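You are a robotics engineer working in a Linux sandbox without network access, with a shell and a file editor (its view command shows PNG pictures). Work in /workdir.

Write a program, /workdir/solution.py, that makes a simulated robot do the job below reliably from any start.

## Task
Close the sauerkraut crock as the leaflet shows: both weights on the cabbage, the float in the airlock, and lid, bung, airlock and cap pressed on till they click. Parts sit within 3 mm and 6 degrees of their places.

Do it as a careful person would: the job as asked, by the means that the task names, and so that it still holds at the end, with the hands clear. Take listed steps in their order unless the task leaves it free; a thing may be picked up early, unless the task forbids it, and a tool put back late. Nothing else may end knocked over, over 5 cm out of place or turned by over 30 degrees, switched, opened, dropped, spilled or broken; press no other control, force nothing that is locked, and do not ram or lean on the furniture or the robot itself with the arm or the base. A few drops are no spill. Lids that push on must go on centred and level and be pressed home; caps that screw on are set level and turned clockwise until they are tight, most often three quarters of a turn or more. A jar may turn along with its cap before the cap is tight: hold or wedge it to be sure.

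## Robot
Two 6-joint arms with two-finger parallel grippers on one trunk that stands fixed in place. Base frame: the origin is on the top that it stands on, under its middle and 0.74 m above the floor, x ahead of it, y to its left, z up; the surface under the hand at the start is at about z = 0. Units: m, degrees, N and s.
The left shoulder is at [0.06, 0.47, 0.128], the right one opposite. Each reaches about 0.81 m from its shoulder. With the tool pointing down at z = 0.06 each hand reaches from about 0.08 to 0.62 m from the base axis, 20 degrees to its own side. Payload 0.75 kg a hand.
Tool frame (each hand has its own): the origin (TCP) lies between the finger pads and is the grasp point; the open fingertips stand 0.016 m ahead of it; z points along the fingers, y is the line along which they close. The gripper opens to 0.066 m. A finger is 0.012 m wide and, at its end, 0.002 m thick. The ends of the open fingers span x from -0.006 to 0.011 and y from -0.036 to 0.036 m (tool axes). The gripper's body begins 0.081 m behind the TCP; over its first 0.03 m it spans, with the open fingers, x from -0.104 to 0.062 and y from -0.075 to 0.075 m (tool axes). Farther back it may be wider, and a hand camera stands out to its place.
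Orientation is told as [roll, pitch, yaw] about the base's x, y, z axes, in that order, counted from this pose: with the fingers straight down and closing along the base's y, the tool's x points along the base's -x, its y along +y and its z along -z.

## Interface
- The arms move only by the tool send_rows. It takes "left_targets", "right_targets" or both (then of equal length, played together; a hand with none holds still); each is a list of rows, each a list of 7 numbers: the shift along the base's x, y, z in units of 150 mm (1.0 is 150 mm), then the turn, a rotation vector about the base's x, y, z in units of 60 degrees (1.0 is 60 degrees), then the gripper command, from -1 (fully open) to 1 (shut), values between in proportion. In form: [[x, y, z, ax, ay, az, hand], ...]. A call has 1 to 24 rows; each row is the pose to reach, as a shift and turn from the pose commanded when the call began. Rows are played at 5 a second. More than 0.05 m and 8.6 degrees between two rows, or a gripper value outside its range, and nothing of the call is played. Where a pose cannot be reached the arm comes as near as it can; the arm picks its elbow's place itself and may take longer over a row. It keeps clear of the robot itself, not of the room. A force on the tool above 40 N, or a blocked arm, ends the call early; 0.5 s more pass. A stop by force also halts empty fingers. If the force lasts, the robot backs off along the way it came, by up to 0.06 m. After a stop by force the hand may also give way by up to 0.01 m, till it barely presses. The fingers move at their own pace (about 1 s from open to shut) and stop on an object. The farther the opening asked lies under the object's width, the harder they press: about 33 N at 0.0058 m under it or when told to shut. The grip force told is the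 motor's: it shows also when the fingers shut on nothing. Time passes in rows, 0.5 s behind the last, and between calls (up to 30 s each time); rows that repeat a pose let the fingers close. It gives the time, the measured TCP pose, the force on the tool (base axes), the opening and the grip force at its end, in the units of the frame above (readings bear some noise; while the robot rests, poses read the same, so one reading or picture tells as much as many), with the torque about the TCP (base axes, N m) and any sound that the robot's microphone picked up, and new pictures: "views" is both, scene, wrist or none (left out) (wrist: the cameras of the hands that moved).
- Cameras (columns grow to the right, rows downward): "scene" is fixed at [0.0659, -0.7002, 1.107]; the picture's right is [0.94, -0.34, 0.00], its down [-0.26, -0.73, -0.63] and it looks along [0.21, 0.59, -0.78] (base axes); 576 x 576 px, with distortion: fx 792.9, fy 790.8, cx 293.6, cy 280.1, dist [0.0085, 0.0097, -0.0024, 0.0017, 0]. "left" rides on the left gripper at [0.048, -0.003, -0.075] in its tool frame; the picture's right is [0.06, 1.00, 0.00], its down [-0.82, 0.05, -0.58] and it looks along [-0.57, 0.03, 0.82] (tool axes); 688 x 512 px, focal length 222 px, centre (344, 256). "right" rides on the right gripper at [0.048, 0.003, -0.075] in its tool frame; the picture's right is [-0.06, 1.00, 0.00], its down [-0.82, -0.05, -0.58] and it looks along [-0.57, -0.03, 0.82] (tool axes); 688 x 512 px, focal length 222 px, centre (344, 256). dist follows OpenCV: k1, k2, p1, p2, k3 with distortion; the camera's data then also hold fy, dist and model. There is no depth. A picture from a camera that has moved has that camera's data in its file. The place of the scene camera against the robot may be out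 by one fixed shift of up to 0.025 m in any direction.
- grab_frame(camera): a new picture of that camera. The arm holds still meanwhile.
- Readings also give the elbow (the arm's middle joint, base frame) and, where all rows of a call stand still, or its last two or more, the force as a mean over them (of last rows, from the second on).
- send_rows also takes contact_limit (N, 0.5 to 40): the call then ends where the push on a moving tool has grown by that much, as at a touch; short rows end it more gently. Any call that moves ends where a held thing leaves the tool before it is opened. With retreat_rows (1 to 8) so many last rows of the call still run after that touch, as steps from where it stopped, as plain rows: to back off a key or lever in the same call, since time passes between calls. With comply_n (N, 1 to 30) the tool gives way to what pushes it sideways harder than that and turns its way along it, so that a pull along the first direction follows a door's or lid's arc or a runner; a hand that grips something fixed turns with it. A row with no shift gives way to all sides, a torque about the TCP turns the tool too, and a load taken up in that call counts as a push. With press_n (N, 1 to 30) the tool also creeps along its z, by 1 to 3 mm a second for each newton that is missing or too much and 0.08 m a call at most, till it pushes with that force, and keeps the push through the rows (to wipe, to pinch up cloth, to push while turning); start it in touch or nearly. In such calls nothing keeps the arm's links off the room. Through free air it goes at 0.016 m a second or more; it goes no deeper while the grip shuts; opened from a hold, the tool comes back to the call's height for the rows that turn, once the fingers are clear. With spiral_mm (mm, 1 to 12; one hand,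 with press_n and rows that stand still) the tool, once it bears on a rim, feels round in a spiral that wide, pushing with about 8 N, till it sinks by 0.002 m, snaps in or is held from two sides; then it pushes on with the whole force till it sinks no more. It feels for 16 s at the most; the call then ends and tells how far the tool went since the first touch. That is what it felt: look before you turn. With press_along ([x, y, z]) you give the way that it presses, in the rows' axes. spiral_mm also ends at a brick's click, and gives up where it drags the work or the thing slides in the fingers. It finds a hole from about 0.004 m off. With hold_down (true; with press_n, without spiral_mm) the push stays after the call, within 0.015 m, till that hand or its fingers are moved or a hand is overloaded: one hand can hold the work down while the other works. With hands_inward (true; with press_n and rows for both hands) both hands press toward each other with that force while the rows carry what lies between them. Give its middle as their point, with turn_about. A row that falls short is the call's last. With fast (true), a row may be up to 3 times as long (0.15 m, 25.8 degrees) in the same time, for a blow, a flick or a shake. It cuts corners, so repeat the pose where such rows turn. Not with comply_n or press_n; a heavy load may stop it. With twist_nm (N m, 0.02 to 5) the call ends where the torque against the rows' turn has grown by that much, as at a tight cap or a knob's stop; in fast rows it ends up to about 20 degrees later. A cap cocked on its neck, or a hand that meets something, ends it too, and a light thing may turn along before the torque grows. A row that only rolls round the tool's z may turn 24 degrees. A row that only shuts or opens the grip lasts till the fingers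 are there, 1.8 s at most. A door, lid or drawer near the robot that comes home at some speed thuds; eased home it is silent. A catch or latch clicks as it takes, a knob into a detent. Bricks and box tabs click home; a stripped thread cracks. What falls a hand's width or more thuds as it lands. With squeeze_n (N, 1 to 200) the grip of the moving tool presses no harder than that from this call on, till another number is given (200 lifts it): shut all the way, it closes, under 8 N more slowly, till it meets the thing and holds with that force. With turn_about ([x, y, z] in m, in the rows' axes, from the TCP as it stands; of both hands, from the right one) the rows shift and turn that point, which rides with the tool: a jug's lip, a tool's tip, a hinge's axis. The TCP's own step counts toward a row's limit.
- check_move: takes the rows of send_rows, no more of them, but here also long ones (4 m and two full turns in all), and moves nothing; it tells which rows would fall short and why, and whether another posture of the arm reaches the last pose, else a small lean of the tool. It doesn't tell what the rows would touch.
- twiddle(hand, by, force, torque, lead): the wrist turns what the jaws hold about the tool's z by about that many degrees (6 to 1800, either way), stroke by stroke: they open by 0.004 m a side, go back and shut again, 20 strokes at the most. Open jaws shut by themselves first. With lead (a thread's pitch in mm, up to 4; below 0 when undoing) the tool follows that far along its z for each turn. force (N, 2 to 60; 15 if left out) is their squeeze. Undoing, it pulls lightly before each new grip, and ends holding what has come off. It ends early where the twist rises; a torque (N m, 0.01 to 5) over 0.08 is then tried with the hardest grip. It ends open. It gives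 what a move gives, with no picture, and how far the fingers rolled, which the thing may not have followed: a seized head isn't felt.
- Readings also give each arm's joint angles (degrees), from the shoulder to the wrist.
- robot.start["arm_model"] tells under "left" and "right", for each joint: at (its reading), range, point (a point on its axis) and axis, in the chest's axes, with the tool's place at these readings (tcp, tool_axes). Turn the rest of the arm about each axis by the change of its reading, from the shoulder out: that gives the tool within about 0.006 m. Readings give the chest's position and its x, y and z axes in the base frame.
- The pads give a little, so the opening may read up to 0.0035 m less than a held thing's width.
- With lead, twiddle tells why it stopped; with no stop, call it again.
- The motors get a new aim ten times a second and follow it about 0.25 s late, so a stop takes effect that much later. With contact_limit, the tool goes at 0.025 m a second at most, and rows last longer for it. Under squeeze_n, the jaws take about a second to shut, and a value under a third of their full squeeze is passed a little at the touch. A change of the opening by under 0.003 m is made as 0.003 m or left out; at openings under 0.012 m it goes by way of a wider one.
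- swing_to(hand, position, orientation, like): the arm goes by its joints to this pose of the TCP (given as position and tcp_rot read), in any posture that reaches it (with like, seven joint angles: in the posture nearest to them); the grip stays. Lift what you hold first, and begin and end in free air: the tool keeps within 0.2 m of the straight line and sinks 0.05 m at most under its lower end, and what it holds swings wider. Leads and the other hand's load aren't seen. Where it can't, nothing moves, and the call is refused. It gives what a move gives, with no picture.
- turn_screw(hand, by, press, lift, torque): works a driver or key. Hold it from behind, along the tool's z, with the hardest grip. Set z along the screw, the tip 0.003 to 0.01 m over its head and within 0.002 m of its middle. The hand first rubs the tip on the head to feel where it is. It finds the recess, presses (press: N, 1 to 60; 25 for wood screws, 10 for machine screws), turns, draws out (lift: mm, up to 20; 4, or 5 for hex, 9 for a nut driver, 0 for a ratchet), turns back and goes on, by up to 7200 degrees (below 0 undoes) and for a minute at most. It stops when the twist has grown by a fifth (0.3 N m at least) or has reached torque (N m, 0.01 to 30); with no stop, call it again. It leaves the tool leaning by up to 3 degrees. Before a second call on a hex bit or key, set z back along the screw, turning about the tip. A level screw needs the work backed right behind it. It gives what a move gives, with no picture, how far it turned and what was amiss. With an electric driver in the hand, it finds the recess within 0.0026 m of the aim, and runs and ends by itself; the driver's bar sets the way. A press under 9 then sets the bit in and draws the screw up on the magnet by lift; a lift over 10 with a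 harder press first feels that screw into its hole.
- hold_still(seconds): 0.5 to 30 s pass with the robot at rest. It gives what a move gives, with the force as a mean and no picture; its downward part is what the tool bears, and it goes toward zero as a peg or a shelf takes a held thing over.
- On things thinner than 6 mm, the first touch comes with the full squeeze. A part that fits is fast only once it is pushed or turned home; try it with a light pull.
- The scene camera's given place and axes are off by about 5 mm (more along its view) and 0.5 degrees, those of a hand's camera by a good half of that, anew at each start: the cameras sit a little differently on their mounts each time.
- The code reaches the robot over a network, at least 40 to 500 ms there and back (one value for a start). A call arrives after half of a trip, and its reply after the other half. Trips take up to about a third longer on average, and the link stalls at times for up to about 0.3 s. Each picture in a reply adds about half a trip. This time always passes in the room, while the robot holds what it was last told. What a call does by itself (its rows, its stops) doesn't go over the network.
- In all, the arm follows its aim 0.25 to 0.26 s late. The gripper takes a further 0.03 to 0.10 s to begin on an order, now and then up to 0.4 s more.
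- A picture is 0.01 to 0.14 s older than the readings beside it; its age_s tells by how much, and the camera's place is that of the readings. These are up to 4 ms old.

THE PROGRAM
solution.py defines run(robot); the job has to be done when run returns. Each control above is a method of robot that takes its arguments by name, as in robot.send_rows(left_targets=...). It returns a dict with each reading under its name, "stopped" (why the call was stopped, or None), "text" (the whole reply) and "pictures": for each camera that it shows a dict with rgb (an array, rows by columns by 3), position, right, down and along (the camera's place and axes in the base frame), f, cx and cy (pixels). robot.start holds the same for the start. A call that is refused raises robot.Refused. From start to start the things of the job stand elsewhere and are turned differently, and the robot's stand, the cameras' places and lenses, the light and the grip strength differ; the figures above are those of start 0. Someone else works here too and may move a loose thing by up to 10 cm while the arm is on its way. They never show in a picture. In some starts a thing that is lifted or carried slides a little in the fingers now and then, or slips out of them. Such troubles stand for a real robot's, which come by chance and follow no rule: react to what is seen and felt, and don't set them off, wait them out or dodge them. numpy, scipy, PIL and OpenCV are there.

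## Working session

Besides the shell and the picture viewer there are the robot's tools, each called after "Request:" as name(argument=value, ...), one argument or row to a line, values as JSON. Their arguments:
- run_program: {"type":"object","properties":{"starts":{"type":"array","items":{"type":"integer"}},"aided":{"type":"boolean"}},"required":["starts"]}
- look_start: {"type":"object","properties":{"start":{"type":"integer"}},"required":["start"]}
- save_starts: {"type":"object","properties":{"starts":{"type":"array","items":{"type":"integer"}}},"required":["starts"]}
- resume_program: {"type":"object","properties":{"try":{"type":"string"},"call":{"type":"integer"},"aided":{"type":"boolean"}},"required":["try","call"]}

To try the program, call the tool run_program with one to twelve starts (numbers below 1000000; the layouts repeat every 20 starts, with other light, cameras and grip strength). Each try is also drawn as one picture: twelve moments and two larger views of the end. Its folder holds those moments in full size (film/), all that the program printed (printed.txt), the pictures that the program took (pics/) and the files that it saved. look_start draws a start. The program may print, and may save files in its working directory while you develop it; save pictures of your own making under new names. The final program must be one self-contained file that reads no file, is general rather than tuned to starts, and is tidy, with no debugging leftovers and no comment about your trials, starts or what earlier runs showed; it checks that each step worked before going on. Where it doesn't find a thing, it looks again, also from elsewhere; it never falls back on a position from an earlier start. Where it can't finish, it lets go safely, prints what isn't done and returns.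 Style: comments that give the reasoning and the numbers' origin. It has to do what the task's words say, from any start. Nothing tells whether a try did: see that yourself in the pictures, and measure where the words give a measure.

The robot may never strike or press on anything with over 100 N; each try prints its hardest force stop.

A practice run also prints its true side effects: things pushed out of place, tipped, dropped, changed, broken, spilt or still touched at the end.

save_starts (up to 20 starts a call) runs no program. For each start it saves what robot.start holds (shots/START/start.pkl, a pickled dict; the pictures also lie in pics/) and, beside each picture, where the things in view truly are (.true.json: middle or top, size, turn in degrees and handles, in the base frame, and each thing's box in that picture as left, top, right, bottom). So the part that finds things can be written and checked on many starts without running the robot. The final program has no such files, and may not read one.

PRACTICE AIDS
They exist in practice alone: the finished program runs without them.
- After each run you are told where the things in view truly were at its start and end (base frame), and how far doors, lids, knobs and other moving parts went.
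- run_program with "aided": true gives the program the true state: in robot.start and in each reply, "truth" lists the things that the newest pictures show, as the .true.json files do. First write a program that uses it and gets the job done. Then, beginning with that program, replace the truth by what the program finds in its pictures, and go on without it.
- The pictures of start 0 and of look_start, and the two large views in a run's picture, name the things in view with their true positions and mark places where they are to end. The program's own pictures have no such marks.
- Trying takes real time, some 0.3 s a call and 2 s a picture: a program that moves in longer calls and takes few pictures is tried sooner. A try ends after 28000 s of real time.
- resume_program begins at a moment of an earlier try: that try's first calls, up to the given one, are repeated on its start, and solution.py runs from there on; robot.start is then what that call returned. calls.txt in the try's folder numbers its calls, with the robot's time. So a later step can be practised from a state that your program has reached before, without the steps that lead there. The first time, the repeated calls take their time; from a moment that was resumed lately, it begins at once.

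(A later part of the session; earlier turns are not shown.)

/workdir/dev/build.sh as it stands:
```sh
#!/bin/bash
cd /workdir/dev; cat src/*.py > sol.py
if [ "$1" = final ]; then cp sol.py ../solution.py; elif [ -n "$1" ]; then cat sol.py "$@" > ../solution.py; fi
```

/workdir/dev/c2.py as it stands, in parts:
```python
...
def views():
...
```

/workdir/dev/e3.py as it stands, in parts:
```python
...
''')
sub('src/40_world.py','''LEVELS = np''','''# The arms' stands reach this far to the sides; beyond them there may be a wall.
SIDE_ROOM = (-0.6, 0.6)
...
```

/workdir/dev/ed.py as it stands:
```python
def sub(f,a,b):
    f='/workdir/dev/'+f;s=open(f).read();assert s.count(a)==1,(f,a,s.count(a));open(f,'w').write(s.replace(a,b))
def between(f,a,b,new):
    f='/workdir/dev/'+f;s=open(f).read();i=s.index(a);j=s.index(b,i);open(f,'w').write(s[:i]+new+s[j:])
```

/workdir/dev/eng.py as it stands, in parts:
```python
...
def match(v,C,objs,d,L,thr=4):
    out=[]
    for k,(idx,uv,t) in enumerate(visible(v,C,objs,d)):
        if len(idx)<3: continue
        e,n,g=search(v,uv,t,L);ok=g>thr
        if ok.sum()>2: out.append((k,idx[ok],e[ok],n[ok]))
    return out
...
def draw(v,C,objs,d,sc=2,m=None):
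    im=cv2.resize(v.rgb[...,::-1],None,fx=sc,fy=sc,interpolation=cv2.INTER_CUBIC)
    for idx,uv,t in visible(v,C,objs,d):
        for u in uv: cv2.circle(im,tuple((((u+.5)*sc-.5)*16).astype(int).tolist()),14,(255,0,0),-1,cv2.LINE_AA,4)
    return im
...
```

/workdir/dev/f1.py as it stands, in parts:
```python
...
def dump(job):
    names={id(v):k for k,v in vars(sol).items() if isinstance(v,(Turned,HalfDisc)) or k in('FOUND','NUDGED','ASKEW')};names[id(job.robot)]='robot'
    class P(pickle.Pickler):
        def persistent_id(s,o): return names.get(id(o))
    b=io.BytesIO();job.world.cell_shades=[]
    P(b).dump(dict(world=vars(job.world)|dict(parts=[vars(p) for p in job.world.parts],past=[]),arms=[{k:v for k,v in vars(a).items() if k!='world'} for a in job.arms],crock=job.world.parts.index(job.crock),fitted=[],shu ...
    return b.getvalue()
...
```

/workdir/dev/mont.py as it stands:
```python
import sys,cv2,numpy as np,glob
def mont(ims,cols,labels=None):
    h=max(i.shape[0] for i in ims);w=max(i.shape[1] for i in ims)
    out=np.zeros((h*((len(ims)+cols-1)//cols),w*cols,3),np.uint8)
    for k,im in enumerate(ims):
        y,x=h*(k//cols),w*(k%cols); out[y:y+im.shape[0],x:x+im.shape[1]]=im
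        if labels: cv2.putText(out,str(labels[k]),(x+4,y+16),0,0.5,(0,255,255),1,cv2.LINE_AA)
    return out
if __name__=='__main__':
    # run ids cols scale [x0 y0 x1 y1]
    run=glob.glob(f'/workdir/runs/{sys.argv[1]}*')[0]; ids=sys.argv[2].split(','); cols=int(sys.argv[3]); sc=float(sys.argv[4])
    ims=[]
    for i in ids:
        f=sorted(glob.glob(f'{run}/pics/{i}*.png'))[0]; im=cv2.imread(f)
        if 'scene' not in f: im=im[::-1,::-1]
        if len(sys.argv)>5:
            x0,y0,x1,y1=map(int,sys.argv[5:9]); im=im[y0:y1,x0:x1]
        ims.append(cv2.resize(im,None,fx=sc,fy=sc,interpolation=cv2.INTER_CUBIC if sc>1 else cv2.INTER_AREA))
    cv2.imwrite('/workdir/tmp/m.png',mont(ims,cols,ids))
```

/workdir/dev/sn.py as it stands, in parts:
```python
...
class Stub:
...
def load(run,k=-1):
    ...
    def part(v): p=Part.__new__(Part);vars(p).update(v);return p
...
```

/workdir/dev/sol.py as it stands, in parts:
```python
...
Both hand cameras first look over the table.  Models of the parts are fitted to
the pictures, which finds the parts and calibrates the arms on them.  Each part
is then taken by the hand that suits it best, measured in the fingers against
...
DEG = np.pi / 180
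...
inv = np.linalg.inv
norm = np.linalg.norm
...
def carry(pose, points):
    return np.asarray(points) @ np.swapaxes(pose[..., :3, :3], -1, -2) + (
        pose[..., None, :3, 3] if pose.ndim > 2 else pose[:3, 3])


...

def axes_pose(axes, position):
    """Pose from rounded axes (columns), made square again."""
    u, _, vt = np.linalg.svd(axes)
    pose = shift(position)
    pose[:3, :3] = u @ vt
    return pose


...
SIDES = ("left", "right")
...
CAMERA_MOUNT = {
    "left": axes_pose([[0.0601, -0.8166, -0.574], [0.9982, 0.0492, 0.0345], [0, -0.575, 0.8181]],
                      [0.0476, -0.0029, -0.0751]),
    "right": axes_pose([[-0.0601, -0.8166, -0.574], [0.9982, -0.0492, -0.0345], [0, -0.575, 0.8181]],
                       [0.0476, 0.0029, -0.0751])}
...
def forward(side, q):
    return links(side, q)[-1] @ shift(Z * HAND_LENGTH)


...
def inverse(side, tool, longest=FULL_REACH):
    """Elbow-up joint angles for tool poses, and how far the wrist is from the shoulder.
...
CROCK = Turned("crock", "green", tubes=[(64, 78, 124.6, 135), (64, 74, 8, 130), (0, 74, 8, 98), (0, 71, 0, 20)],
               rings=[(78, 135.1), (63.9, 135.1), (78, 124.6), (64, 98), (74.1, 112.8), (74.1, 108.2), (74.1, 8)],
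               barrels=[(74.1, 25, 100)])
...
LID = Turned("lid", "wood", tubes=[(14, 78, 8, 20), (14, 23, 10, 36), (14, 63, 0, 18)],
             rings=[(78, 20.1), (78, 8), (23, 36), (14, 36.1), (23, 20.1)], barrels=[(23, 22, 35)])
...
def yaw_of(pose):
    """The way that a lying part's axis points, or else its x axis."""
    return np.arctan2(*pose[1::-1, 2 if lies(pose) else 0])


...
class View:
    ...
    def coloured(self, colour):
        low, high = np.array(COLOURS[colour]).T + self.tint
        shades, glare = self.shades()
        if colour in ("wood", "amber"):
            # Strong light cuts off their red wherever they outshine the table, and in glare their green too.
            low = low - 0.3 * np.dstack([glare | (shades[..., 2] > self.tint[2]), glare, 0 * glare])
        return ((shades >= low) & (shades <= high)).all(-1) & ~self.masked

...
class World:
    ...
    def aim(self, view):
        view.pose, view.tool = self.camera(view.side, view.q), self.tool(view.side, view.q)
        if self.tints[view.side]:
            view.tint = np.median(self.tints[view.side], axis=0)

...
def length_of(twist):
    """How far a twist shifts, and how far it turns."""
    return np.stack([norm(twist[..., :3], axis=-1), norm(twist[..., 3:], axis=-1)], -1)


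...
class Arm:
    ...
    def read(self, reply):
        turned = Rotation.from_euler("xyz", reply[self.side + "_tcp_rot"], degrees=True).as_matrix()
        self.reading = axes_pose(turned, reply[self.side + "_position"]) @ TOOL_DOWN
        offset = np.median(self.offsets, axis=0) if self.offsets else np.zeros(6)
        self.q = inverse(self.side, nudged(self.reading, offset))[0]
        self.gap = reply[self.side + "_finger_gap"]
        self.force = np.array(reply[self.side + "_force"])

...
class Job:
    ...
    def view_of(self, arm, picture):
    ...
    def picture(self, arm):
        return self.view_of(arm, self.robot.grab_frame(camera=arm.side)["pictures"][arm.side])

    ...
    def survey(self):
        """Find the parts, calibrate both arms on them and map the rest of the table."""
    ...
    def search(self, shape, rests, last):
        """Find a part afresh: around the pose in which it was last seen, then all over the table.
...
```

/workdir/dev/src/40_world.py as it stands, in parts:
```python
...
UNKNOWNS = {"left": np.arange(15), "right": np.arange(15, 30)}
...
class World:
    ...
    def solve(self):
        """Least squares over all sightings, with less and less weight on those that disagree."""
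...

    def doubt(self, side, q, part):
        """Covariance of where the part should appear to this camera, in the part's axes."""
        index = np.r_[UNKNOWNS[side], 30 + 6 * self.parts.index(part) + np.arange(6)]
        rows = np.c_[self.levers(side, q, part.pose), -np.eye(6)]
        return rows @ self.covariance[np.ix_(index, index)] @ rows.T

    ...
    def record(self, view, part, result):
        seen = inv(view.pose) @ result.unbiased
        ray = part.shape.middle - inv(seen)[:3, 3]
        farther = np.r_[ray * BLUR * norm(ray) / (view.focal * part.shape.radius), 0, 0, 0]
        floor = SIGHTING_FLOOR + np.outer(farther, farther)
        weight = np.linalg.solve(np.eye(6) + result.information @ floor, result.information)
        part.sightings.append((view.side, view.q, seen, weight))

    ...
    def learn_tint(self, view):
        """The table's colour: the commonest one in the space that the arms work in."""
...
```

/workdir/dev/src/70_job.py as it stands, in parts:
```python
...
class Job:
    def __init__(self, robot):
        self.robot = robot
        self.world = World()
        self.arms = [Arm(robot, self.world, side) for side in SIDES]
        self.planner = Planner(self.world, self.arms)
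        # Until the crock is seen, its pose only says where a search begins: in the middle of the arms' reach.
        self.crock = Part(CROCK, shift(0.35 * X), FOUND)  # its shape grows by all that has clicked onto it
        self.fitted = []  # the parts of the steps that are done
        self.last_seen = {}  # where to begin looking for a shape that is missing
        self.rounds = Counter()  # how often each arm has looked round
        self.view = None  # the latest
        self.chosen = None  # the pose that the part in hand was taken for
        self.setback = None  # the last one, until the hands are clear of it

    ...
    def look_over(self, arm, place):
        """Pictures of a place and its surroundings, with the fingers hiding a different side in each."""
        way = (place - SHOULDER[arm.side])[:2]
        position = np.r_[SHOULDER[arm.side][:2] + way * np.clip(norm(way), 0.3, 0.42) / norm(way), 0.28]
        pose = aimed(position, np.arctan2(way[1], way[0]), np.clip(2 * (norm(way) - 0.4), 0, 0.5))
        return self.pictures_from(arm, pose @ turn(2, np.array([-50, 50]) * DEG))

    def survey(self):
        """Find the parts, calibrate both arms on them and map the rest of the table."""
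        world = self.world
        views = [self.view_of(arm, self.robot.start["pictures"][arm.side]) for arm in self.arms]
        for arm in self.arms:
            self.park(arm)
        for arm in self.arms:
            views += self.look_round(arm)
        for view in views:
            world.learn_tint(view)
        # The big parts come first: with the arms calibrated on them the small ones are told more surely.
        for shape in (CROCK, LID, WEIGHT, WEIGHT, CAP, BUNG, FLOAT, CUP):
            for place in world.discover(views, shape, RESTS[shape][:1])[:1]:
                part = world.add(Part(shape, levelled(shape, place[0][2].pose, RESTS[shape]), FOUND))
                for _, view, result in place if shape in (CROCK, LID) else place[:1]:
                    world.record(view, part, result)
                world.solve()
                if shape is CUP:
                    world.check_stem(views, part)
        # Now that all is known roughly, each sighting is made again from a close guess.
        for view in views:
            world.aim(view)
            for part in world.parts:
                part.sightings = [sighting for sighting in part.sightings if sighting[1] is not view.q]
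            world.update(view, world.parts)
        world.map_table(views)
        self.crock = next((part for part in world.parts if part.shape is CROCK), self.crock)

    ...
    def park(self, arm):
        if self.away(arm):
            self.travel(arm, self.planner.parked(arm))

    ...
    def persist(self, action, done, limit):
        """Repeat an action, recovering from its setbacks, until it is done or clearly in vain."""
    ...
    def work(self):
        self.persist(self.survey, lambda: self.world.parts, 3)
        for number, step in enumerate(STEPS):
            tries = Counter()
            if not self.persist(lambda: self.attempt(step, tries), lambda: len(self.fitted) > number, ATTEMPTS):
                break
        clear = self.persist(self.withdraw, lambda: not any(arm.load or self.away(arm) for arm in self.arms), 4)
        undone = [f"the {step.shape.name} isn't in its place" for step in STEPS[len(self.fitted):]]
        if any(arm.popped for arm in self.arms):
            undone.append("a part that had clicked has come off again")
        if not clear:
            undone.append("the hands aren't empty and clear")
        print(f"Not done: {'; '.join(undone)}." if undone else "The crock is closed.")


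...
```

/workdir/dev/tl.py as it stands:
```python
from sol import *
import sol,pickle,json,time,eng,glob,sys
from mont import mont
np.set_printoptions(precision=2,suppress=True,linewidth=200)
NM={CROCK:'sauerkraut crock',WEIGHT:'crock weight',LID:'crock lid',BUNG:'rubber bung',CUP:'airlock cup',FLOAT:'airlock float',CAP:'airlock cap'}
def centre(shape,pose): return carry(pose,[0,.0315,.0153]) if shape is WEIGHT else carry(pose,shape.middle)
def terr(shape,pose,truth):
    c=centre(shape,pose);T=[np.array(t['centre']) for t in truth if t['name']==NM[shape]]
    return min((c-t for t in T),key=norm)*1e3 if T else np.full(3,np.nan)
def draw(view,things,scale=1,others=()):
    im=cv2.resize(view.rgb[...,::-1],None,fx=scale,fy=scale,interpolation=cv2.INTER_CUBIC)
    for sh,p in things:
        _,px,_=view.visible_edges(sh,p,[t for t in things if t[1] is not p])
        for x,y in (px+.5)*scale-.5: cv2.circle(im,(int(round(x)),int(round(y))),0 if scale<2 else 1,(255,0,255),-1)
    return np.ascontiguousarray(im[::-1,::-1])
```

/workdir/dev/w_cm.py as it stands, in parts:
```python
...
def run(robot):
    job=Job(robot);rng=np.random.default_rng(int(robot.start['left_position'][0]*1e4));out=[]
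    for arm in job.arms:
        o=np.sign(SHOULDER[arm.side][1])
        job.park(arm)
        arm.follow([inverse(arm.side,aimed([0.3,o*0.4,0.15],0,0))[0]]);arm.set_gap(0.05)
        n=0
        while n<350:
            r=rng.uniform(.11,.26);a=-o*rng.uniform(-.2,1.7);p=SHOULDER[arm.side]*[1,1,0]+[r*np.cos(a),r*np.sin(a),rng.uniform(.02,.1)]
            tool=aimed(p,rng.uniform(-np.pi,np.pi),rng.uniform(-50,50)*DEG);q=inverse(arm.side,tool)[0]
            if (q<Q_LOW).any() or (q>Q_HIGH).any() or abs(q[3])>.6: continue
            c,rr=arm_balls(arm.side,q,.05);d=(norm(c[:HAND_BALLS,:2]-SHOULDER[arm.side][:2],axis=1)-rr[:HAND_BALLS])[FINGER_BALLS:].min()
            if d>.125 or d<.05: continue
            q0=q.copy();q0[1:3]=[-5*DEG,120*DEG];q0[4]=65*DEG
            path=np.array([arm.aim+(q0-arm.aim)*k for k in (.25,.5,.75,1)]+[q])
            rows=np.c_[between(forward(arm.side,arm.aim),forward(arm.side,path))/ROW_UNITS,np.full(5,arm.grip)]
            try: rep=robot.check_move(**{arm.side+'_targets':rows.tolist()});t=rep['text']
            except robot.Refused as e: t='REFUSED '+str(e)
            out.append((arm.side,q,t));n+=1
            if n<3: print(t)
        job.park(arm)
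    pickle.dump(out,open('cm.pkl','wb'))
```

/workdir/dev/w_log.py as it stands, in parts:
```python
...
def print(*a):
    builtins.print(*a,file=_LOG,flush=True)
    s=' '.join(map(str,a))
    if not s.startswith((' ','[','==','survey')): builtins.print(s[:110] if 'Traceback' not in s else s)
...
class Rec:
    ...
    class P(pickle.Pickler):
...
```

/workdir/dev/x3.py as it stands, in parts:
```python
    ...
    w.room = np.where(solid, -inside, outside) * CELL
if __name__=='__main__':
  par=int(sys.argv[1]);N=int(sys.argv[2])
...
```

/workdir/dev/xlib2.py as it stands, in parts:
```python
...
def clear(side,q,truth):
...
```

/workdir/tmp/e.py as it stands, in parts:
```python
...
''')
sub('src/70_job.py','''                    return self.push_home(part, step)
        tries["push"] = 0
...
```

```bash
cd /workdir/dev && cp -r src src_v9 && ls ../runs | sed 's/_.*//' | sort | uniq -c | tr '\n' ' '; echo; python - <<'E'
import glob,re,numpy as np,ast
D=[]
for f in sorted(glob.glob('/workdir/runs/0[23]*/detail.txt')):
    for l in open(f):
        m=re.match(r'\s+(left|right) dq (\[.*?\]) sd (\[.*?\])',l)
        if m:
            d,s=ast.literal_eval(m[2]),ast.literal_eval(m[3]);D.append(d)
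            if s[3]>0.06: print(f,m[1],d,s)
D=np.array(D);print(len(D),D.std(0),abs(D).max(0),np.percentile(np.linalg.norm(D[:,3:],axis=1),[5,50,95,100]))
E
du -sh ../runs; df -h /workdir | tail -1
```

```text
      1 002       1 003       1 004       1 005       1 006       1 007       1 008       1 009       1 010       1 011       1 012       1 013       1 014       1 015       4 016       1 017       4 018       6 019      12 024      12 025      12 026       8 027      12 028      12 029      12 030      12 031      12 032      12 033      12 034       1 035      12 036       1 S00       1 S01       1 S02       1 S03       1 S04       1 S05       1 S06       1 S07       1 S08       1 S09       1 S10       1 S11       1 S12       1 S13       1 S14       1 S15       1 S16       1 S17       1 S18       1 S19 
/workdir/runs/036_start474/detail.txt left [-1.83, -0.98, 0.92, 0.71, 2.31, -2.37] [0.28, 0.35, 0.48, 0.32, 0.46, 0.45]
280 [0.76284592 0.22892427 0.3007809  2.05535509 1.11583399 1.94853487] [2.03 1.57 1.57 4.49 2.69 5.23] [1.22649654 2.51794552 5.06939325 6.65066914]
9.2G	../runs
/dev/vda        252G   12G   70G  15% /
```

```bash
cd /workdir/dev && cat > y2prep.py <<'E'
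# caches each run's survey pictures with its calibration
from tl import *
import re,ast,os
os.makedirs('/workdir/tmp/sv',exist_ok=True)
for d in sorted(glob.glob('/workdir/runs/03[0-36]_*'))+sorted(glob.glob('/workdir/runs/029_*')):
    run=os.path.basename(d);L=pickle.load(open(d+'/log.pkl','rb'));txt=open(d+'/detail.txt').read()
    t=float(re.search(r'survey cpu \d+ ([\d.]+)',txt)[1])
    n=max(i for i,l in enumerate(L) if l[2].get('time_s',1e9)<=t+.01)+1
    while L[n][0]=='grab_frame': n+=1
    dq={m[1]:np.array(ast.literal_eval(m[2]))*DEG for m in re.finditer(r'(left|right) dq (\[.*?\]) sd',txt)}
    pickle.dump((L[:n],dq),open(f'/workdir/tmp/sv/{run}.pkl','wb'));print(run,n,sum(l[0]=='grab_frame' for l in L[:n]),end='; ')
E
python y2prep.py
cat > y2.py <<'E'
# stress test of the survey: python y2.py PARITY SEEDS SCALE [pattern]
from tl import *
import os
cv2.setNumThreads(1)
class Stub:
    class Refused(Exception): pass
def redo(pic,side,d):
    p=dict(pic);p['rgb']=cv2.imdecode(p['rgb'],1)[...,::-1].copy()
    pose=axes_pose(np.array([p[k] for k in ("right","down","along")]).T,p['position'])
    q=inverse(side,pose@inv(CAMERA_MOUNT[side]))[0];pose=forward(side,q+d)@CAMERA_MOUNT[side]
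    p['right'],p['down'],p['along']=pose[:3,:3].T;p['position']=pose[:3,3];return p
def trial(f,seed,scale):
    L,dq=pickle.load(open(f,'rb'));rng=np.random.default_rng([seed,int(f[-7:-4])])
    if '474' in f: dq['left']=np.array([-.5,0,0,4.2,-1,-1.5])*DEG
    new={s:rng.normal(size=6)*[.6,.3,.3,2*scale,1.2*scale,2*scale]*DEG if seed else dq[s] for s in SIDES}
    d={s:dq[s]-new[s] for s in SIDES}
    r=Stub();r.start=dict(L[0][2]);r.start['pictures']={s:redo(r.start['pictures'][s],s,d[s]) for s in SIDES}
    job=Job(r);pics={s:[(i,l[2]) for i,l in enumerate(L) if l[0]=='grab_frame' and s in l[2]['pictures']] for s in SIDES};job.views=[];job.extra=0
    def look_round(arm):
        out=[]
        for i,rep in pics[arm.side]:
            last=[l[2] for l in L[:i] if 'left_position' in l[2]][-1]
            for a in job.arms: a.offsets=[];a.read(last)
            v=job.view_of(arm,redo(rep['pictures'][arm.side],arm.side,d[arm.side]));v.call=i;job.views.append(v);out.append(v)
        job.extra+=not out;pics[arm.side]=[]
        return out
    job.look_round=look_round;job.travel=lambda *a:None;job.look_over=lambda *a:[]
    job.survey();T=[]
    for l in L:
        for t in l[2].get('truth') or []:
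            if not any(u['name']==t['name'] and norm(np.subtract(u['centre'],t['centre']))<.005 for u in T): T.append(t)
    w=job.world;P=np.array([centre(p.shape,p.pose) for p in w.parts]);E=np.array([terr(p.shape,p.pose,T) for p in w.parts])
    ok=np.isfinite(E).all(1);P,E=P[ok],E[ok]
    A=np.zeros((len(P),2,3));A[:,0,0]=A[:,1,1]=1;A[:,0,2]=-P[:,1];A[:,1,2]=P[:,0]
    x=np.linalg.lstsq(A.reshape(-1,3),E[:,:2].ravel(),rcond=None)[0];res=norm(E[:,:2]-A@x,axis=1).max()
    sd=np.sqrt(np.diag(w.covariance))/DEG;n={s:sum(x[0]==s for p in w.parts for x in p.sightings) for s in SIDES}
    bad=res>4 or len(w.parts)<8 or max(sd[3],sd[18])>.08
    job.truth=T
    return job,f"{'BAD' if bad else 'ok '} {os.path.basename(f)[:-4]} seed {seed} parts {len(w.parts)} res {res:.1f} n {n['left']} {n['right']} sd {sd[3]:.2f} {sd[18]:.2f} extra {job.extra} new {np.round(new['left'][3:]/DEG,1)} {np.round(new['right'][3:]/DEG,1)}"
if __name__=='__main__':
    F=sorted(glob.glob(f'/workdir/tmp/sv/{sys.argv[4] if len(sys.argv)>4 else "*"}.pkl'))
    J=[(f,s) for s in eval(sys.argv[2]) for f in F]
    for f,s in J[int(sys.argv[1])::2]:
        t=time.process_time()
        try: print(trial(f,s,float(sys.argv[3]))[1],f'cpu {time.process_time()-t:.0f}',flush=True)
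        except Exception as e: print('BAD',f,s,repr(e),flush=True)
E
export OMP_NUM_THREADS=1 OPENBLAS_NUM_THREADS=1; (timeout 200 python y2.py 0 [0,1] 1.5 '*474' & timeout 200 python y2.py 1 [0,1] 1.5 '*474'; wait)
```

```text
030_start380 33 12; 030_start381 33 12; 030_start382 33 12; 030_start383 33 12; 030_start384 33 12; 030_start385 33 12; 030_start386 33 12; 030_start387 33 12; 030_start388 33 12; Traceback (most recent call last):
  File "/workdir/dev/y2prep.py", line 6, in <module>
    run=os.path.basename(d);L=pickle.load(open(d+'/log.pkl','rb'));txt=open(d+'/detail.txt').read()
                                          ~~~~^^^^^^^^^^^^^^^^^^^
FileNotFoundError: [Errno 2] No such file or directory: '/workdir/runs/030_start389/log.pkl'
```

```bash
cd /workdir/dev && sed -i "s|    run=os.path.basename(d);L=|    if not os.path.exists(d+'/log.pkl'): continue\n    run=os.path.basename(d);L=|" y2prep.py && python y2prep.py | tr ';' '\n' | awk '{print $3}' | sort | uniq -c; ls /workdir/tmp/sv | wc -l
export OMP_NUM_THREADS=1 OPENBLAS_NUM_THREADS=1; (timeout 200 python y2.py 0 [0,1] 1.5 '*474' & timeout 200 python y2.py 1 [0,1] 1.5 '*474'; wait)
```

```text
      1 
     63 12
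63
BAD 036_start474 seed 0 parts 8 res 19.7 n 5 45 sd 0.32 0.03 extra 0 new [ 4.2 -1.  -1.5] [ 0.9  1.3 -2.9] cpu 17
BAD 036_start474 seed 1 parts 8 res 26.5 n 6 38 sd 0.16 0.03 extra 0 new [-4.   1.1  0.6] [ 2.   0.7 -4.1] cpu 18
```

```bash
cd /workdir/dev && export OMP_NUM_THREADS=1 OPENBLAS_NUM_THREADS=1; (timeout 570 python y2.py 0 [1] 1.5 > ../tmp/b0.txt & timeout 570 python y2.py 1 [1] 1.5 > ../tmp/b1.txt; wait); cat ../tmp/b0.txt ../tmp/b1.txt | wc -l; grep -h BAD ../tmp/b[01].txt; cat ../tmp/b[01].txt | awk '{print $8}' | sort -n | tail -8 | tr '\n' ' '
```

```text
63
BAD 036_start474 seed 1 parts 8 res 26.5 n 6 38 sd 0.16 0.03 extra 0 new [-4.   1.1  0.6] [ 2.   0.7 -4.1] cpu 18
BAD 033_start426 seed 1 parts 8 res 19.2 n 40 39 sd 0.03 0.03 extra 0 new [ 1.5  1.  -1.4] [ 3.8 -2.  -0.8] cpu 17
1.6 1.6 1.7 2.0 2.7 2.8 19.2 26.5 
```

```bash
cd /workdir/dev && cat > y3.py <<'E'
from y2 import *
f=glob.glob(f'/workdir/tmp/sv/*{sys.argv[1]}.pkl')[0]
if len(sys.argv)>4:
    _solve=World.solve;_rec=World.record
    def rec(s,view,part,result):
        print('  rec',view.side[0],getattr(view,'call','st'),part.shape.name,round(result.support,2),round(result.seen),np.round(carry(result.pose,part.shape.middle)*1e3),round(yaw_of(result.pose)/DEG));_rec(s,view,part,result)
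    World.record=rec
job,s=trial(f,int(sys.argv[2]),float(sys.argv[3]));print(s)
for p in job.world.parts: print(p.shape.name,np.round(p.middle*1e3),len(p.sightings),terr(p.shape,p.pose,job.truth),round(yaw_of(p.pose)/DEG))
for v in job.views: job.world.aim(v)
cv2.imwrite('/workdir/tmp/m.png',mont([draw(v,[(p.shape,p.pose) for p in job.world.parts],0.5) for v in job.views],4,[str(v.call) for v in job.views]))
E
python y3.py 426 1 1.5; head -9 ../runs/033_start426/detail.txt
```

```text
BAD 033_start426 seed 1 parts 8 res 19.2 n 40 39 sd 0.03 0.03 extra 0 new [ 1.5  1.  -1.4] [ 3.8 -2.  -0.8]
crock [ 199. -113.   68.] 12 [ 2.03  2.13 -0.47] 0
lid [507. -94.  19.] 10 [2.79 5.56 0.63] 0
weight [261. 131.   7.] 13 [ 0.77  2.86 -1.01] -159
weight [398. 298.   7.] 11 [-1.06  4.15 -0.8 ] 32
cap [ 268. -402.    8.] 6 [ 6.02  1.8  -0.17] 0
bung [410. 152.  13.] 10 [-0.07  5.06  0.17] 0
float [214. 299.  17.] 8 [-1.79  2.74 -0.54] 0
airlock [368. -20.  19.] 9 [ 16.9  -12.03  -0.42] 131
survey cpu 19 85.1
   crock [ 198. -113.   68.] 13 err[ 0.9  2.4 -0.5] tilt 0.2/0
   lid [506. -94.  19.] 10 err[1.5 6.  0.6] tilt 0.3/0
   weight [259. 131.   7.] 13 err[-0.8  3.2 -1.1] tilt 0.3/0
   weight [396. 298.   7.] 11 err[-2.5  4.3 -0.8] tilt 0.1/0
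   cap [ 267. -402.    8.] 6 err[ 5.   2.3 -0.2] tilt 0.1/0
   bung [409. 152.  13.] 10 err[-1.5  5.2  0.2] tilt 0.1/0
   float [213. 299.  18.] 9 err[-3.2  2.7 -0.5] tilt 0.3/0
   airlock [352.  -3.  19.] 11 err[ 1.   4.5 -0.5] tilt 89.9/90
```

```bash
cd /workdir/dev && cat > y4.py <<'E'
from y2 import *
f=glob.glob(f'/workdir/tmp/sv/*{sys.argv[1]}.pkl')[0]
_d=World.discover
def disc(s,views,shape,rests,askew=False):
    r=_d(s,views,shape,rests,askew)
    print(shape.name)
    for pl in r: print('    ',[(v.side[0]+str(getattr(v,'call','s')),round(m,2),np.round(carry(x.pose,shape.middle)*1e3).astype(int).tolist(),round(yaw_of(x.pose)/DEG)) for m,v,x in pl])
    return r
World.discover=disc
job,s=trial(f,int(sys.argv[2]),float(sys.argv[3]));print(s)
v=job.views[1];m=v.coloured('green');im=v.rgb[...,::-1].copy();im2=im.copy();im2[m]=(255,0,255)
cv2.imwrite('/workdir/tmp/m.png',np.hstack([im[::-1,::-1],im2[::-1,::-1]]))
E
python y4.py 474 0 1.5
```

```text
crock
     [('r19', np.float64(1.96), [193, -86, 64], 0), ('r27', np.float64(1.93), [193, -86, 60], 0), ('rs', np.float64(1.91), [202, -95, 63], 0), ('r22', np.float64(1.89), [194, -84, 61], 0), ('r25', np.float64(1.87), [185, -92, 65], 0), ('r30', np.float64(1.84), [191, -82, 57], 0)]
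lid
     [('rs', np.float64(1.99), [289, -334, 19], 0), ('r22', np.float64(1.93), [291, -334, 19], 0), ('r19', np.float64(1.91), [289, -335, 19], 0), ('r27', np.float64(1.91), [290, -334, 18], 0), ('r25', np.float64(1.91), [289, -333, 19], 0), ('r32', np.float64(1.87), [290, -335, 18], 0), ('r30', np.float64(1.59), [290, -333, 17], 0)]
     [('l7', np.float64(1.41), [160, -165, 19], 0)]
weight
     [('l10', np.float64(1.92), [357, -69, 11], 20), ('rs', np.float64(1.92), [363, -56, 8], 21), ('r22', np.float64(1.9), [364, -55, 7], 21), ('l4', np.float64(1.88), [362, -79, 13], 19), ('r30', np.float64(1.88), [364, -54, 5], 21), ('r19', np.float64(1.85), [363, -53, 3], 23), ('r32', np.float64(1.84), [364, -54, 6], 21), ('l7', np.float64(1.75), [360, -87, 15], 28), ('r25', np.float64(1.24), [358, -63, 9], 33)]
     [('l4', np.float64(1.87), [382, 64, 6], -98), ('r30', np.float64(1.86), [386, 88, 6], -100), ('ls', np.float64(1.85), [406, 50, 20], -97), ('l7', np.float64(1.81), [385, 65, 17], -98), ('l15', np.float64(1.81), [394, 68, 32], -97), ('l17', np.float64(1.78), [401, 64, 32], -96), ('l10', np.float64(1.71), [385, 77, -10], -85), ('r25', np.float64(1.66), [390, 89, 4], -96), ('rs', np.float64(1.42), [377, 81, 10], -108)]
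     [('l15', np.float64(1.6), [374, -114, 9], 29)]
     [('rs', np.float64(1.46), [387, -191, 6], -89)]
weight
     [('l4', np.float64(1.87), [406, 75, 7], -99), ('r30', np.float64(1.86), [386, 88, 6], -100), ('l17', np.float64(1.82), [404, 98, 9], -99), ('l7', np.float64(1.81), [405, 82, 6], -98), ('l15', np.float64(1.79), [407, 94, 12], -99), ('l10', np.float64(1.71), [414, 83, -5], -85), ('ls', np.float64(1.67), [410, 99, 8], -104), ('r25', np.float64(1.66), [390, 89, 4], -96), ('rs', np.float64(1.42), [377, 81, 10], -108)]
     [('rs', np.float64(1.46), [387, -191, 6], -89)]
cap
     [('r22', np.float64(1.91), [508, -122, 9], 0), ('r30', np.float64(1.85), [510, -122, 7], 0), ('r25', np.float64(1.83), [509, -122, 7], 0), ('r19', np.float64(1.8), [509, -122, 7], 0), ('r32', np.float64(1.77), [509, -121, 6], 0)]
bung
     [('r19', np.float64(1.82), [236, 129, 12], 0), ('r25', np.float64(1.82), [238, 129, 13], 0), ('l10', np.float64(1.79), [238, 109, 10], 0), ('l4', np.float64(1.77), [243, 105, 13], 0), ('l12', np.float64(1.75), [250, 108, 9], 0), ('r22', np.float64(1.72), [237, 130, 11], 0), ('l7', np.float64(1.63), [246, 105, 6], 0), ('r30', np.float64(1.6), [238, 129, 12], 0)]
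     [('ls', np.float64(1.7), [269, 107, 14], 0), ('l17', np.float64(1.61), [264, 98, 7], 0), ('l15', np.float64(1.5), [255, 100, 11], 0)]
float
     [('l12', np.float64(1.7), [99, 206, 11], 0), ('l10', np.float64(1.69), [86, 202, 20], 0)]
airlock
     [('r22', np.float64(1.91), [512, -252, 24], 92), ('r30', np.float64(1.78), [514, -253, 17], 91), ('rs', np.float64(1.72), [518, -252, 17], 88), ('r25', np.float64(1.71), [509, -252, 19], 92), ('r19', np.float64(1.7), [511, -252, 18], 93), ('l10', np.float64(1.64), [536, -246, 29], 92), ('r32', np.float64(1.62), [510, -254, 19], 94), ('r27', np.float64(1.62), [515, -252, 20], 94)]
BAD 036_start474 seed 0 parts 8 res 19.7 n 5 45 sd 0.32 0.03 extra 0 new [ 4.2 -1.  -1.5] [ 0.9  1.3 -2.9]
```

View /workdir/tmp/m.png

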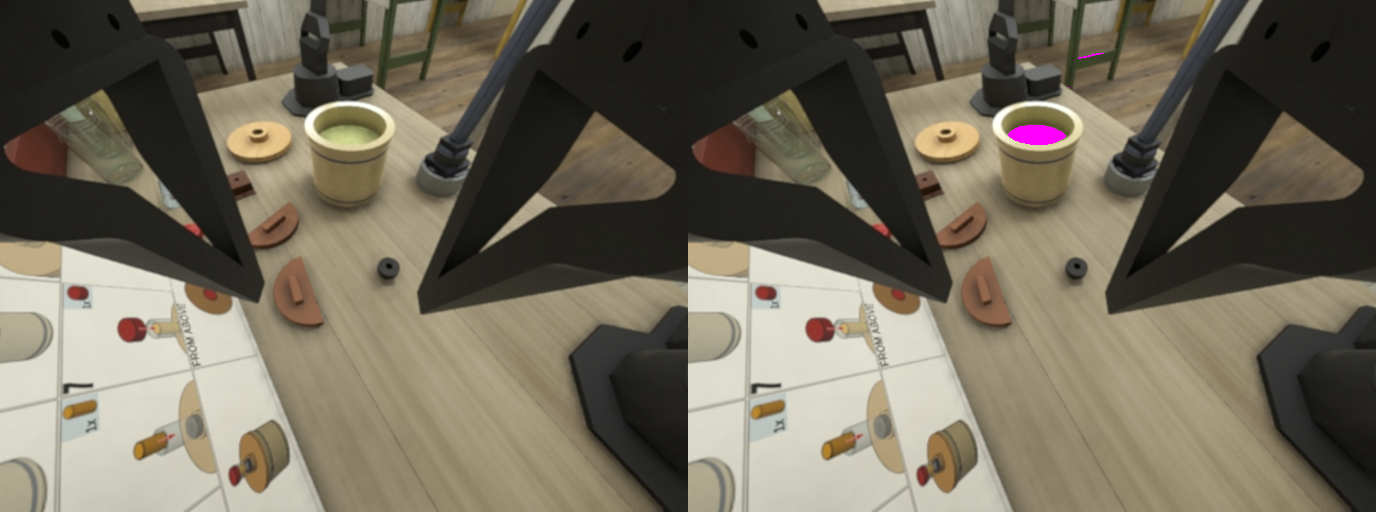

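```bash
cd /workdir/dev && cat > ../tmp/e1.py <<'E'
from ed import sub
f='70_job.py'
sub(f,'''        self.view = None  # the latest
''','''        self.view = None  # the latest
        self.overview = [self.view_of(arm, robot.start["pictures"][arm.side]) for arm in self.arms]
''')
sub(f,'''        """Find the parts, calibrate both arms on them and map the rest of the table."""
        world = self.world
        views = [self.view_of(arm, self.robot.start["pictures"][arm.side]) for arm in self.arms]
        for arm in self.arms:
            self.park(arm)
        for arm in self.arms:
            views += self.look_round(arm)
        for view in views:
            world.learn_tint(view)
''','''        """Find the parts, calibrate both arms on them and map the rest of the table.

        Called again, it starts afresh with more pictures from the arms that are still in doubt."""
        world, views = self.world, self.overview
        for arm in self.arms:
            self.park(arm)
        for arm in self.arms:
            if not world.calibrated(arm.side):
                views += self.look_round(arm)
        world.parts.clear()
        world.solve()
        for view in views:
            world.learn_tint(view)
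''')
sub(f,'''                for _, view, result in place if shape in (CROCK, LID) else place[:1]:
                    world.record(view, part, result)
''','''                for merit, view, result in place:
                    # Poor matches, and those that have the part the other way round, would spoil the rest.
                    if merit > 1.5 and length_of(between(part.pose, result.pose))[1] < 30 * DEG:
                        world.record(view, part, result)
''')
sub(f,'''self.persist(self.survey, lambda: self.world.parts, 3)''','''self.persist(self.survey, lambda: all(map(self.world.calibrated, SIDES)), 3)''')
sub('40_world.py','''    def doubt(self, side, q, part):''','''    def calibrated(self, side):
        """Whether enough sightings agree: a whole look round tells the forearm's roll to about 0.03 degrees."""
        roll = UNKNOWNS[side][3]
        return np.sqrt(self.covariance[roll, roll]) < 0.08 * DEG

    def doubt(self, side, q, part):''')
E
cat ed.py; PYTHONPATH=. python ../tmp/e1.py && ./build.sh && export OMP_NUM_THREADS=1 OPENBLAS_NUM_THREADS=1; (timeout 500 python y2.py 0 'range(16)' 1.5 '*474' & timeout 500 python y2.py 1 'range(16)' 1.5 '*474'; wait)
```

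```text
def sub(f,a,b):
    f='/workdir/dev/'+f;s=open(f).read();assert s.count(a)==1,(f,a,s.count(a));open(f,'w').write(s.replace(a,b))
def between(f,a,b,new):
    f='/workdir/dev/'+f;s=open(f).read();i=s.index(a);j=s.index(b,i);open(f,'w').write(s[:i]+new+s[j:])
BAD 036_start474 seed 1 parts 8 res 26.5 n 6 38 sd 0.16 0.03 extra 0 new [-4.   1.1  0.6] [ 2.   0.7 -4.1] cpu 20
BAD 036_start474 seed 0 parts 8 res 19.7 n 5 45 sd 0.32 0.03 extra 0 new [ 4.2 -1.  -1.5] [ 0.9  1.3 -2.9] cpu 19
ok  036_start474 seed 2 parts 8 res 1.3 n 27 45 sd 0.05 0.02 extra 0 new [ 2.  -2.3  1. ] [ 6.6 -1.7  0.9] cpu 18
BAD 036_start474 seed 3 parts 8 res 1.2 n 9 45 sd 0.16 0.02 extra 0 new [-5.9 -0.8  1.2] [ 2.1 -1.3  2.7] cpu 19
ok  036_start474 seed 5 parts 8 res 0.9 n 26 44 sd 0.06 0.02 extra 0 new [ 4.5 -0.8 -1.2] [ 5.9  0.6 -1.4] cpu 18
ok  036_start474 seed 4 parts 8 res 1.1 n 25 45 sd 0.06 0.02 extra 0 new [ 1.5  3.8 -6. ] [-2.4  1.   0.5] cpu 19
BAD 036_start474 seed 6 parts 8 res 1.8 n 4 43 sd 0.18 0.03 extra 0 new [-4.2  2.   2.6] [ 0.3 -0.6 -0.8] cpu 18
BAD 036_start474 seed 7 parts 8 res 33.2 n 4 39 sd 0.25 0.03 extra 0 new [-2.3  0.3 -7.8] [-4.8  2.4  2.1] cpu 18
ok  036_start474 seed 9 parts 8 res 1.2 n 33 44 sd 0.04 0.02 extra 0 new [2.4 0.2 2.5] [ 2.4 -0.6 -3. ] cpu 18
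ok  036_start474 seed 8 parts 8 res 1.5 n 30 44 sd 0.05 0.02 extra 0 new [ 0.1  0.4 -4. ] [ 1.5 -0.1 -1. ] cpu 18
BAD 036_start474 seed 10 parts 8 res 10.3 n 16 32 sd 0.08 0.03 extra 0 new [ 2.6  1.  -2.1] [-3.2 -0.2  3.5] cpu 18
BAD 036_start474 seed 11 parts 8 res 40.6 n 4 38 sd 0.22 0.03 extra 0 new [-2.8  1.7  3.1] [-3.7 -0.8 -1.3] cpu 19
ok  036_start474 seed 12 parts 8 res 1.2 n 26 45 sd 0.07 0.02 extra 0 new [ 4.  -0.8 -1.6] [-2.   1.5  3.3] cpu 18
ok  036_start474 seed 13 parts 8 res 1.9 n 29 45 sd 0.05 0.02 extra 0 new [ 3.2 -1.  -3.3] [-0.5  2.2  1.9] cpu 18
ok  036_start474 seed 14 parts 8 res 2.3 n 34 45 sd 0.03 0.02 extra 0 new [ 2.1 -1.4  0.9] [1.7 2.1 0.4] cpu 18
ok  036_start474 seed 15 parts 8 res 1.0 n 24 43 sd 0.05 0.02 extra 0 new [3.7 0.9 0.6] [2.8 0.4 0.5] cpu 18Traceback (most recent call last):
  File "/workdir/dev/../tmp/e1.py", line 3, in <module>
    sub(f,'''        self.view = None  # the latest
    ~~~^^^^^^^^^^^^^^^^^^^^^^^^^^^^^^^^^^^^^^^^^^^^
    ''','''        self.view = None  # the latest
    ^^^^^^^^^^^^^^^^^^^^^^^^^^^^^^^^^^^^^^^^^^^^^
            self.overview = [self.view_of(arm, robot.start["pictures"][arm.side]) for arm in self.arms]
            ^^^^^^^^^^^^^^^^^^^^^^^^^^^^^^^^^^^^^^^^^^^^^^^^^^^^^^^^^^^^^^^^^^^^^^^^^^^^^^^^^^^^^^^^^^^
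    ''')
    ^^^^
  File "/workdir/dev/ed.py", line 2, in sub
    f='/workdir/dev/'+f;s=open(f).read();assert s.count(a)==1,(f,a,s.count(a));open(f,'w').write(s.replace(a,b))
                          ~~~~^^^
FileNotFoundError: [Errno 2] No such file or directory: '/workdir/dev/70_job.py'
```

```bash
cd /workdir/dev && sed -i "s|f='70_job.py'|f='src/70_job.py'|; s|sub('40_world.py'|sub('src/40_world.py'|" ../tmp/e1.py && PYTHONPATH=. python ../tmp/e1.py && ./build.sh && export OMP_NUM_THREADS=1 OPENBLAS_NUM_THREADS=1 && (timeout 500 python y2.py 0 'range(16)' 1.5 '*474' & timeout 500 python y2.py 1 'range(16)' 1.5 '*474'; wait)
```

```text
ok  036_start474 seed 0 parts 8 res 1.2 n 34 45 sd 0.03 0.02 extra 0 new [ 4.2 -1.  -1.5] [ 0.9  1.3 -2.9] cpu 17
ok  036_start474 seed 1 parts 8 res 0.8 n 30 44 sd 0.04 0.02 extra 0 new [-4.   1.1  0.6] [ 2.   0.7 -4.1] cpu 18
ok  036_start474 seed 2 parts 8 res 1.2 n 33 45 sd 0.03 0.02 extra 0 new [ 2.  -2.3  1. ] [ 6.6 -1.7  0.9] cpu 17
BAD 036_start474 seed 3 parts 8 res 1.4 n 8 45 sd 0.17 0.02 extra 0 new [-5.9 -0.8  1.2] [ 2.1 -1.3  2.7] cpu 18
ok  036_start474 seed 4 parts 8 res 1.2 n 33 45 sd 0.03 0.02 extra 0 new [ 1.5  3.8 -6. ] [-2.4  1.   0.5] cpu 18
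ok  036_start474 seed 5 parts 8 res 1.2 n 34 45 sd 0.03 0.02 extra 0 new [ 4.5 -0.8 -1.2] [ 5.9  0.6 -1.4] cpu 17
ok  036_start474 seed 6 parts 8 res 0.7 n 31 46 sd 0.04 0.02 extra 0 new [-4.2  2.   2.6] [ 0.3 -0.6 -0.8] cpu 17
ok  036_start474 seed 7 parts 8 res 1.2 n 34 45 sd 0.03 0.02 extra 0 new [-2.3  0.3 -7.8] [-4.8  2.4  2.1] cpu 16
ok  036_start474 seed 8 parts 8 res 1.2 n 34 45 sd 0.03 0.02 extra 0 new [ 0.1  0.4 -4. ] [ 1.5 -0.1 -1. ] cpu 16
ok  036_start474 seed 9 parts 8 res 1.2 n 34 45 sd 0.03 0.02 extra 0 new [2.4 0.2 2.5] [ 2.4 -0.6 -3. ] cpu 16
ok  036_start474 seed 10 parts 8 res 1.0 n 34 45 sd 0.03 0.02 extra 0 new [ 2.6  1.  -2.1] [-3.2 -0.2  3.5] cpu 16
ok  036_start474 seed 11 parts 8 res 0.7 n 32 46 sd 0.04 0.02 extra 0 new [-2.8  1.7  3.1] [-3.7 -0.8 -1.3] cpu 16
ok  036_start474 seed 12 parts 8 res 1.2 n 34 45 sd 0.03 0.02 extra 0 new [ 4.  -0.8 -1.6] [-2.   1.5  3.3] cpu 15
ok  036_start474 seed 13 parts 8 res 1.2 n 34 45 sd 0.03 0.02 extra 0 new [ 3.2 -1.  -3.3] [-0.5  2.2  1.9] cpu 15
ok  036_start474 seed 14 parts 8 res 1.2 n 34 45 sd 0.03 0.02 extra 0 new [ 2.1 -1.4  0.9] [1.7 2.1 0.4] cpu 17
ok  036_start474 seed 15 parts 8 res 1.2 n 34 45 sd 0.03 0.02 extra 0 new [3.7 0.9 0.6] [2.8 0.4 0.5] cpu 17
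```

```bash
cd /workdir/dev && python y3.py 474 3 1.5 v | grep -v "rec r" | head -70; python y4.py 474 3 1.5 | sed 's/np.float64//g' | cut -c1-420
```

```text
  rec l 12 float 1.0 35 [141. 243.  -5.] 0
  rec l 10 float 0.95 36 [101. 210.   9.] 2
  rec l 12 float 1.0 34 [ 96. 228.  19.] 0
  rec l 15 lid 0.7 81 [ 303. -336.   32.] 0
  rec l 15 float 0.98 37 [100. 229.  17.] 0
  rec l 17 crock 0.73 77 [174. -97.  62.] 0
  rec l 17 lid 0.82 85 [ 287. -332.   12.] 0
  rec l 17 weight 0.99 29 [363. -58.   4.] 20
  rec l 17 weight 0.99 36 [387.  86.   6.] -100
BAD 036_start474 seed 3 parts 8 res 1.4 n 8 45 sd 0.17 0.02 extra 0 new [-5.9 -0.8  1.2] [ 2.1 -1.3  2.7]
crock [179. -95.  68.] 8 [-3.13  2.26 -0.45] 0
lid [ 291. -335.   18.] 9 [-1.78  2.13  0.25] 0
weight [365. -55.   8.] 7 [-2.41  3.03 -0.59] 21
weight [387.  87.   8.] 6 [-3.5   4.75 -0.69] -100
cap [ 511. -122.    8.] 5 [-2.31  4.18  0.02] 0
bung [239. 129.  13.] 6 [-3.53  3.27 -0.17] 0
float [ 89. 231.  18.] 5 [-3.34  2.39 -0.32] 0
airlock [ 515. -253.   18.] 7 [-1.95  3.3  -0.72] 90
crock
     [('r22', (1.9), [163, -116, 64], 0), ('r25', (1.86), [172, -108, 67], 0), ('r27', (1.84), [156, -114, 63], 0), ('r19', (1.72), [167, -108, 54], 0), ('rs', (1.64), [156, -115, 63], 0), ('r30', (1.59), [154, -115, 61], 0)]
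lid
     [('rs', (1.99), [286, -332, 20], 0), ('r22', (1.92), [288, -331, 20], 0), ('r27', (1.92), [287, -329, 19], 0), ('r19', (1.91), [286, -331, 22], 0), ('r25', (1.89), [286, -329, 21], 0), ('r32', (1.87), [285, -334, 17], 0), ('r30', (1.77), [286, -332, 18], 0)]
     [('l7', (1.3), [388, -281, -8], 0)]
weight
     [('r19', (1.91), [348, -48, 8], 23), ('rs', (1.91), [348, -49, 7], 22), ('r22', (1.9), [349, -46, 7], 23), ('r30', (1.88), [348, -46, 4], 23), ('r32', (1.83), [349, -46, 4], 23)]
     [('l10', (1.92), [432, -27, 21], 22), ('l4', (1.89), [442, -39, 14], 20), ('l7', (1.87), [432, -20, -1], 26)]
     [('r25', (1.93), [366, 96, 7], -98), ('rs', (1.88), [365, 94, 6], -98), ('r30', (1.85), [366, 96, 4], -98)]
     [('l10', (1.86), [459, 118, 10], -98), ('l4', (1.84), [470, 100, 6], -98), ('l7', (1.69), [442, 122, 8], -93), ('l15', (1.66), [430, 144, -10], -96)]
     [('ls', (1.9), [415, 66, 8], 9)]
     [('l17', (1.75), [425, 10, -42], 26)]
     [('l17', (1.61), [437, 155, -27], -98), ('ls', (1.27), [429, 187, 2], -109)]
     [('rs', (1.47), [385, -178, 7], -99)]
weight
     [('r25', (1.93), [365, 97, 7], -98), ('rs', (1.88), [365, 96, 7], -98), ('r30', (1.86), [366, 98, 5], -98)]
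     [('l10', (1.86), [459, 118, 10], -98), ('l4', (1.84), [470, 100, 6], -98), ('l7', (1.69), [442, 122, 8], -93), ('l15', (1.66), [430, 144, -10], -96)]
     [('l10', (1.92), [432, -27, 21], 21), ('l7', (1.86), [432, -24, -5], 21), ('l4', (1.62), [437, -41, 14], 11)]
     [('ls', (1.9), [415, 66, 8], 9)]
     [('l17', (1.75), [425, 10, -42], 26)]
     [('l17', (1.61), [437, 155, -27], -98), ('ls', (1.27), [429, 187, 2], -109)]
     [('rs', (1.47), [386, -176, 7], -99)]
cap
     [('r22', (1.91), [496, -107, 10], 0), ('r30', (1.87), [496, -106, 7], 0), ('r25', (1.84), [497, -107, 8], 0), ('r19', (1.81), [497, -106, 7], 0), ('r32', (1.76), [497, -105, 7], 0)]
bung
     [('r25', (1.84), [216, 135, 13], 0), ('r19', (1.82), [216, 135, 12], 0), ('r22', (1.74), [215, 136, 11], 0), ('r30', (1.58), [216, 135, 12], 0)]
     [('l10', (1.8), [291, 146, 19], -1), ('l4', (1.79), [300, 144, 14], 0), ('l12', (1.73), [297, 153, -2], 0)]
     [('l7', (1.6), [290, 150, -8], 0)]
     [('ls', (1.45), [287, 190, -19], 0)]
     [('l17', (1.36), [287, 236, 35], 1)]
float
     [('l12', (1.71), [141, 243, -5], 0)]
     [('l10', (1.67), [135, 231, 16], 0)]
airlock
     [('r27', (1.87), [504, -236, 22], 92), ('r22', (1.83), [511, -235, 7], 93), ('r30', (1.78), [505, -237, 20], 93), ('r19', (1.72), [503, -236, 18], 95), ('r25', (1.68), [501, -236, 20], 94), ('rs', (1.67), [503, -237, 18], 96), ('r32', (1.61), [500, -216, 19], -85)]
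     [('l10', (1.67), [577, -285, 15], 94)]
BAD 036_start474 seed 3 parts 8 res 1.4 n 8 45 sd 0.17 0.02 extra 0 new [-5.9 -0.8  1.2] [ 2.1 -1.3  2.7]
```

```bash
cd /workdir/dev && cat > ../tmp/e2.py <<'E'
from ed import sub
f='src/70_job.py'
sub(f,'''            if not world.calibrated(arm.side):
                views += self.look_round(arm)
''','''            if not world.calibrated(arm.side):
                # A close view of the crock ties an arm to the other one most surely.
                views += self.look_over(arm, self.crock.middle) if self.crock in world.parts else []
                views += self.look_round(arm)
''')
E
PYTHONPATH=. python ../tmp/e2.py && ./build.sh && export OMP_NUM_THREADS=1 OPENBLAS_NUM_THREADS=1 && (timeout 575 python y2.py 0 [2] 1.5 > ../tmp/b0.txt & timeout 575 python y2.py 1 [2] 1.5 > ../tmp/b1.txt; wait); cat ../tmp/b0.txt ../tmp/b1.txt | wc -l; grep -h BAD ../tmp/b[01].txt; cat ../tmp/b[01].txt | awk '{print $8}' | sort -n | tail -8 | tr '\n' ' '; cat ../tmp/b[01].txt | awk '{print $13; print $14}' | sort | uniq -c
```

```text
63
1.3 1.4 1.4 1.4 1.4 1.6 1.6 2.8      21 0.02
    101 0.03
      4 0.04
```

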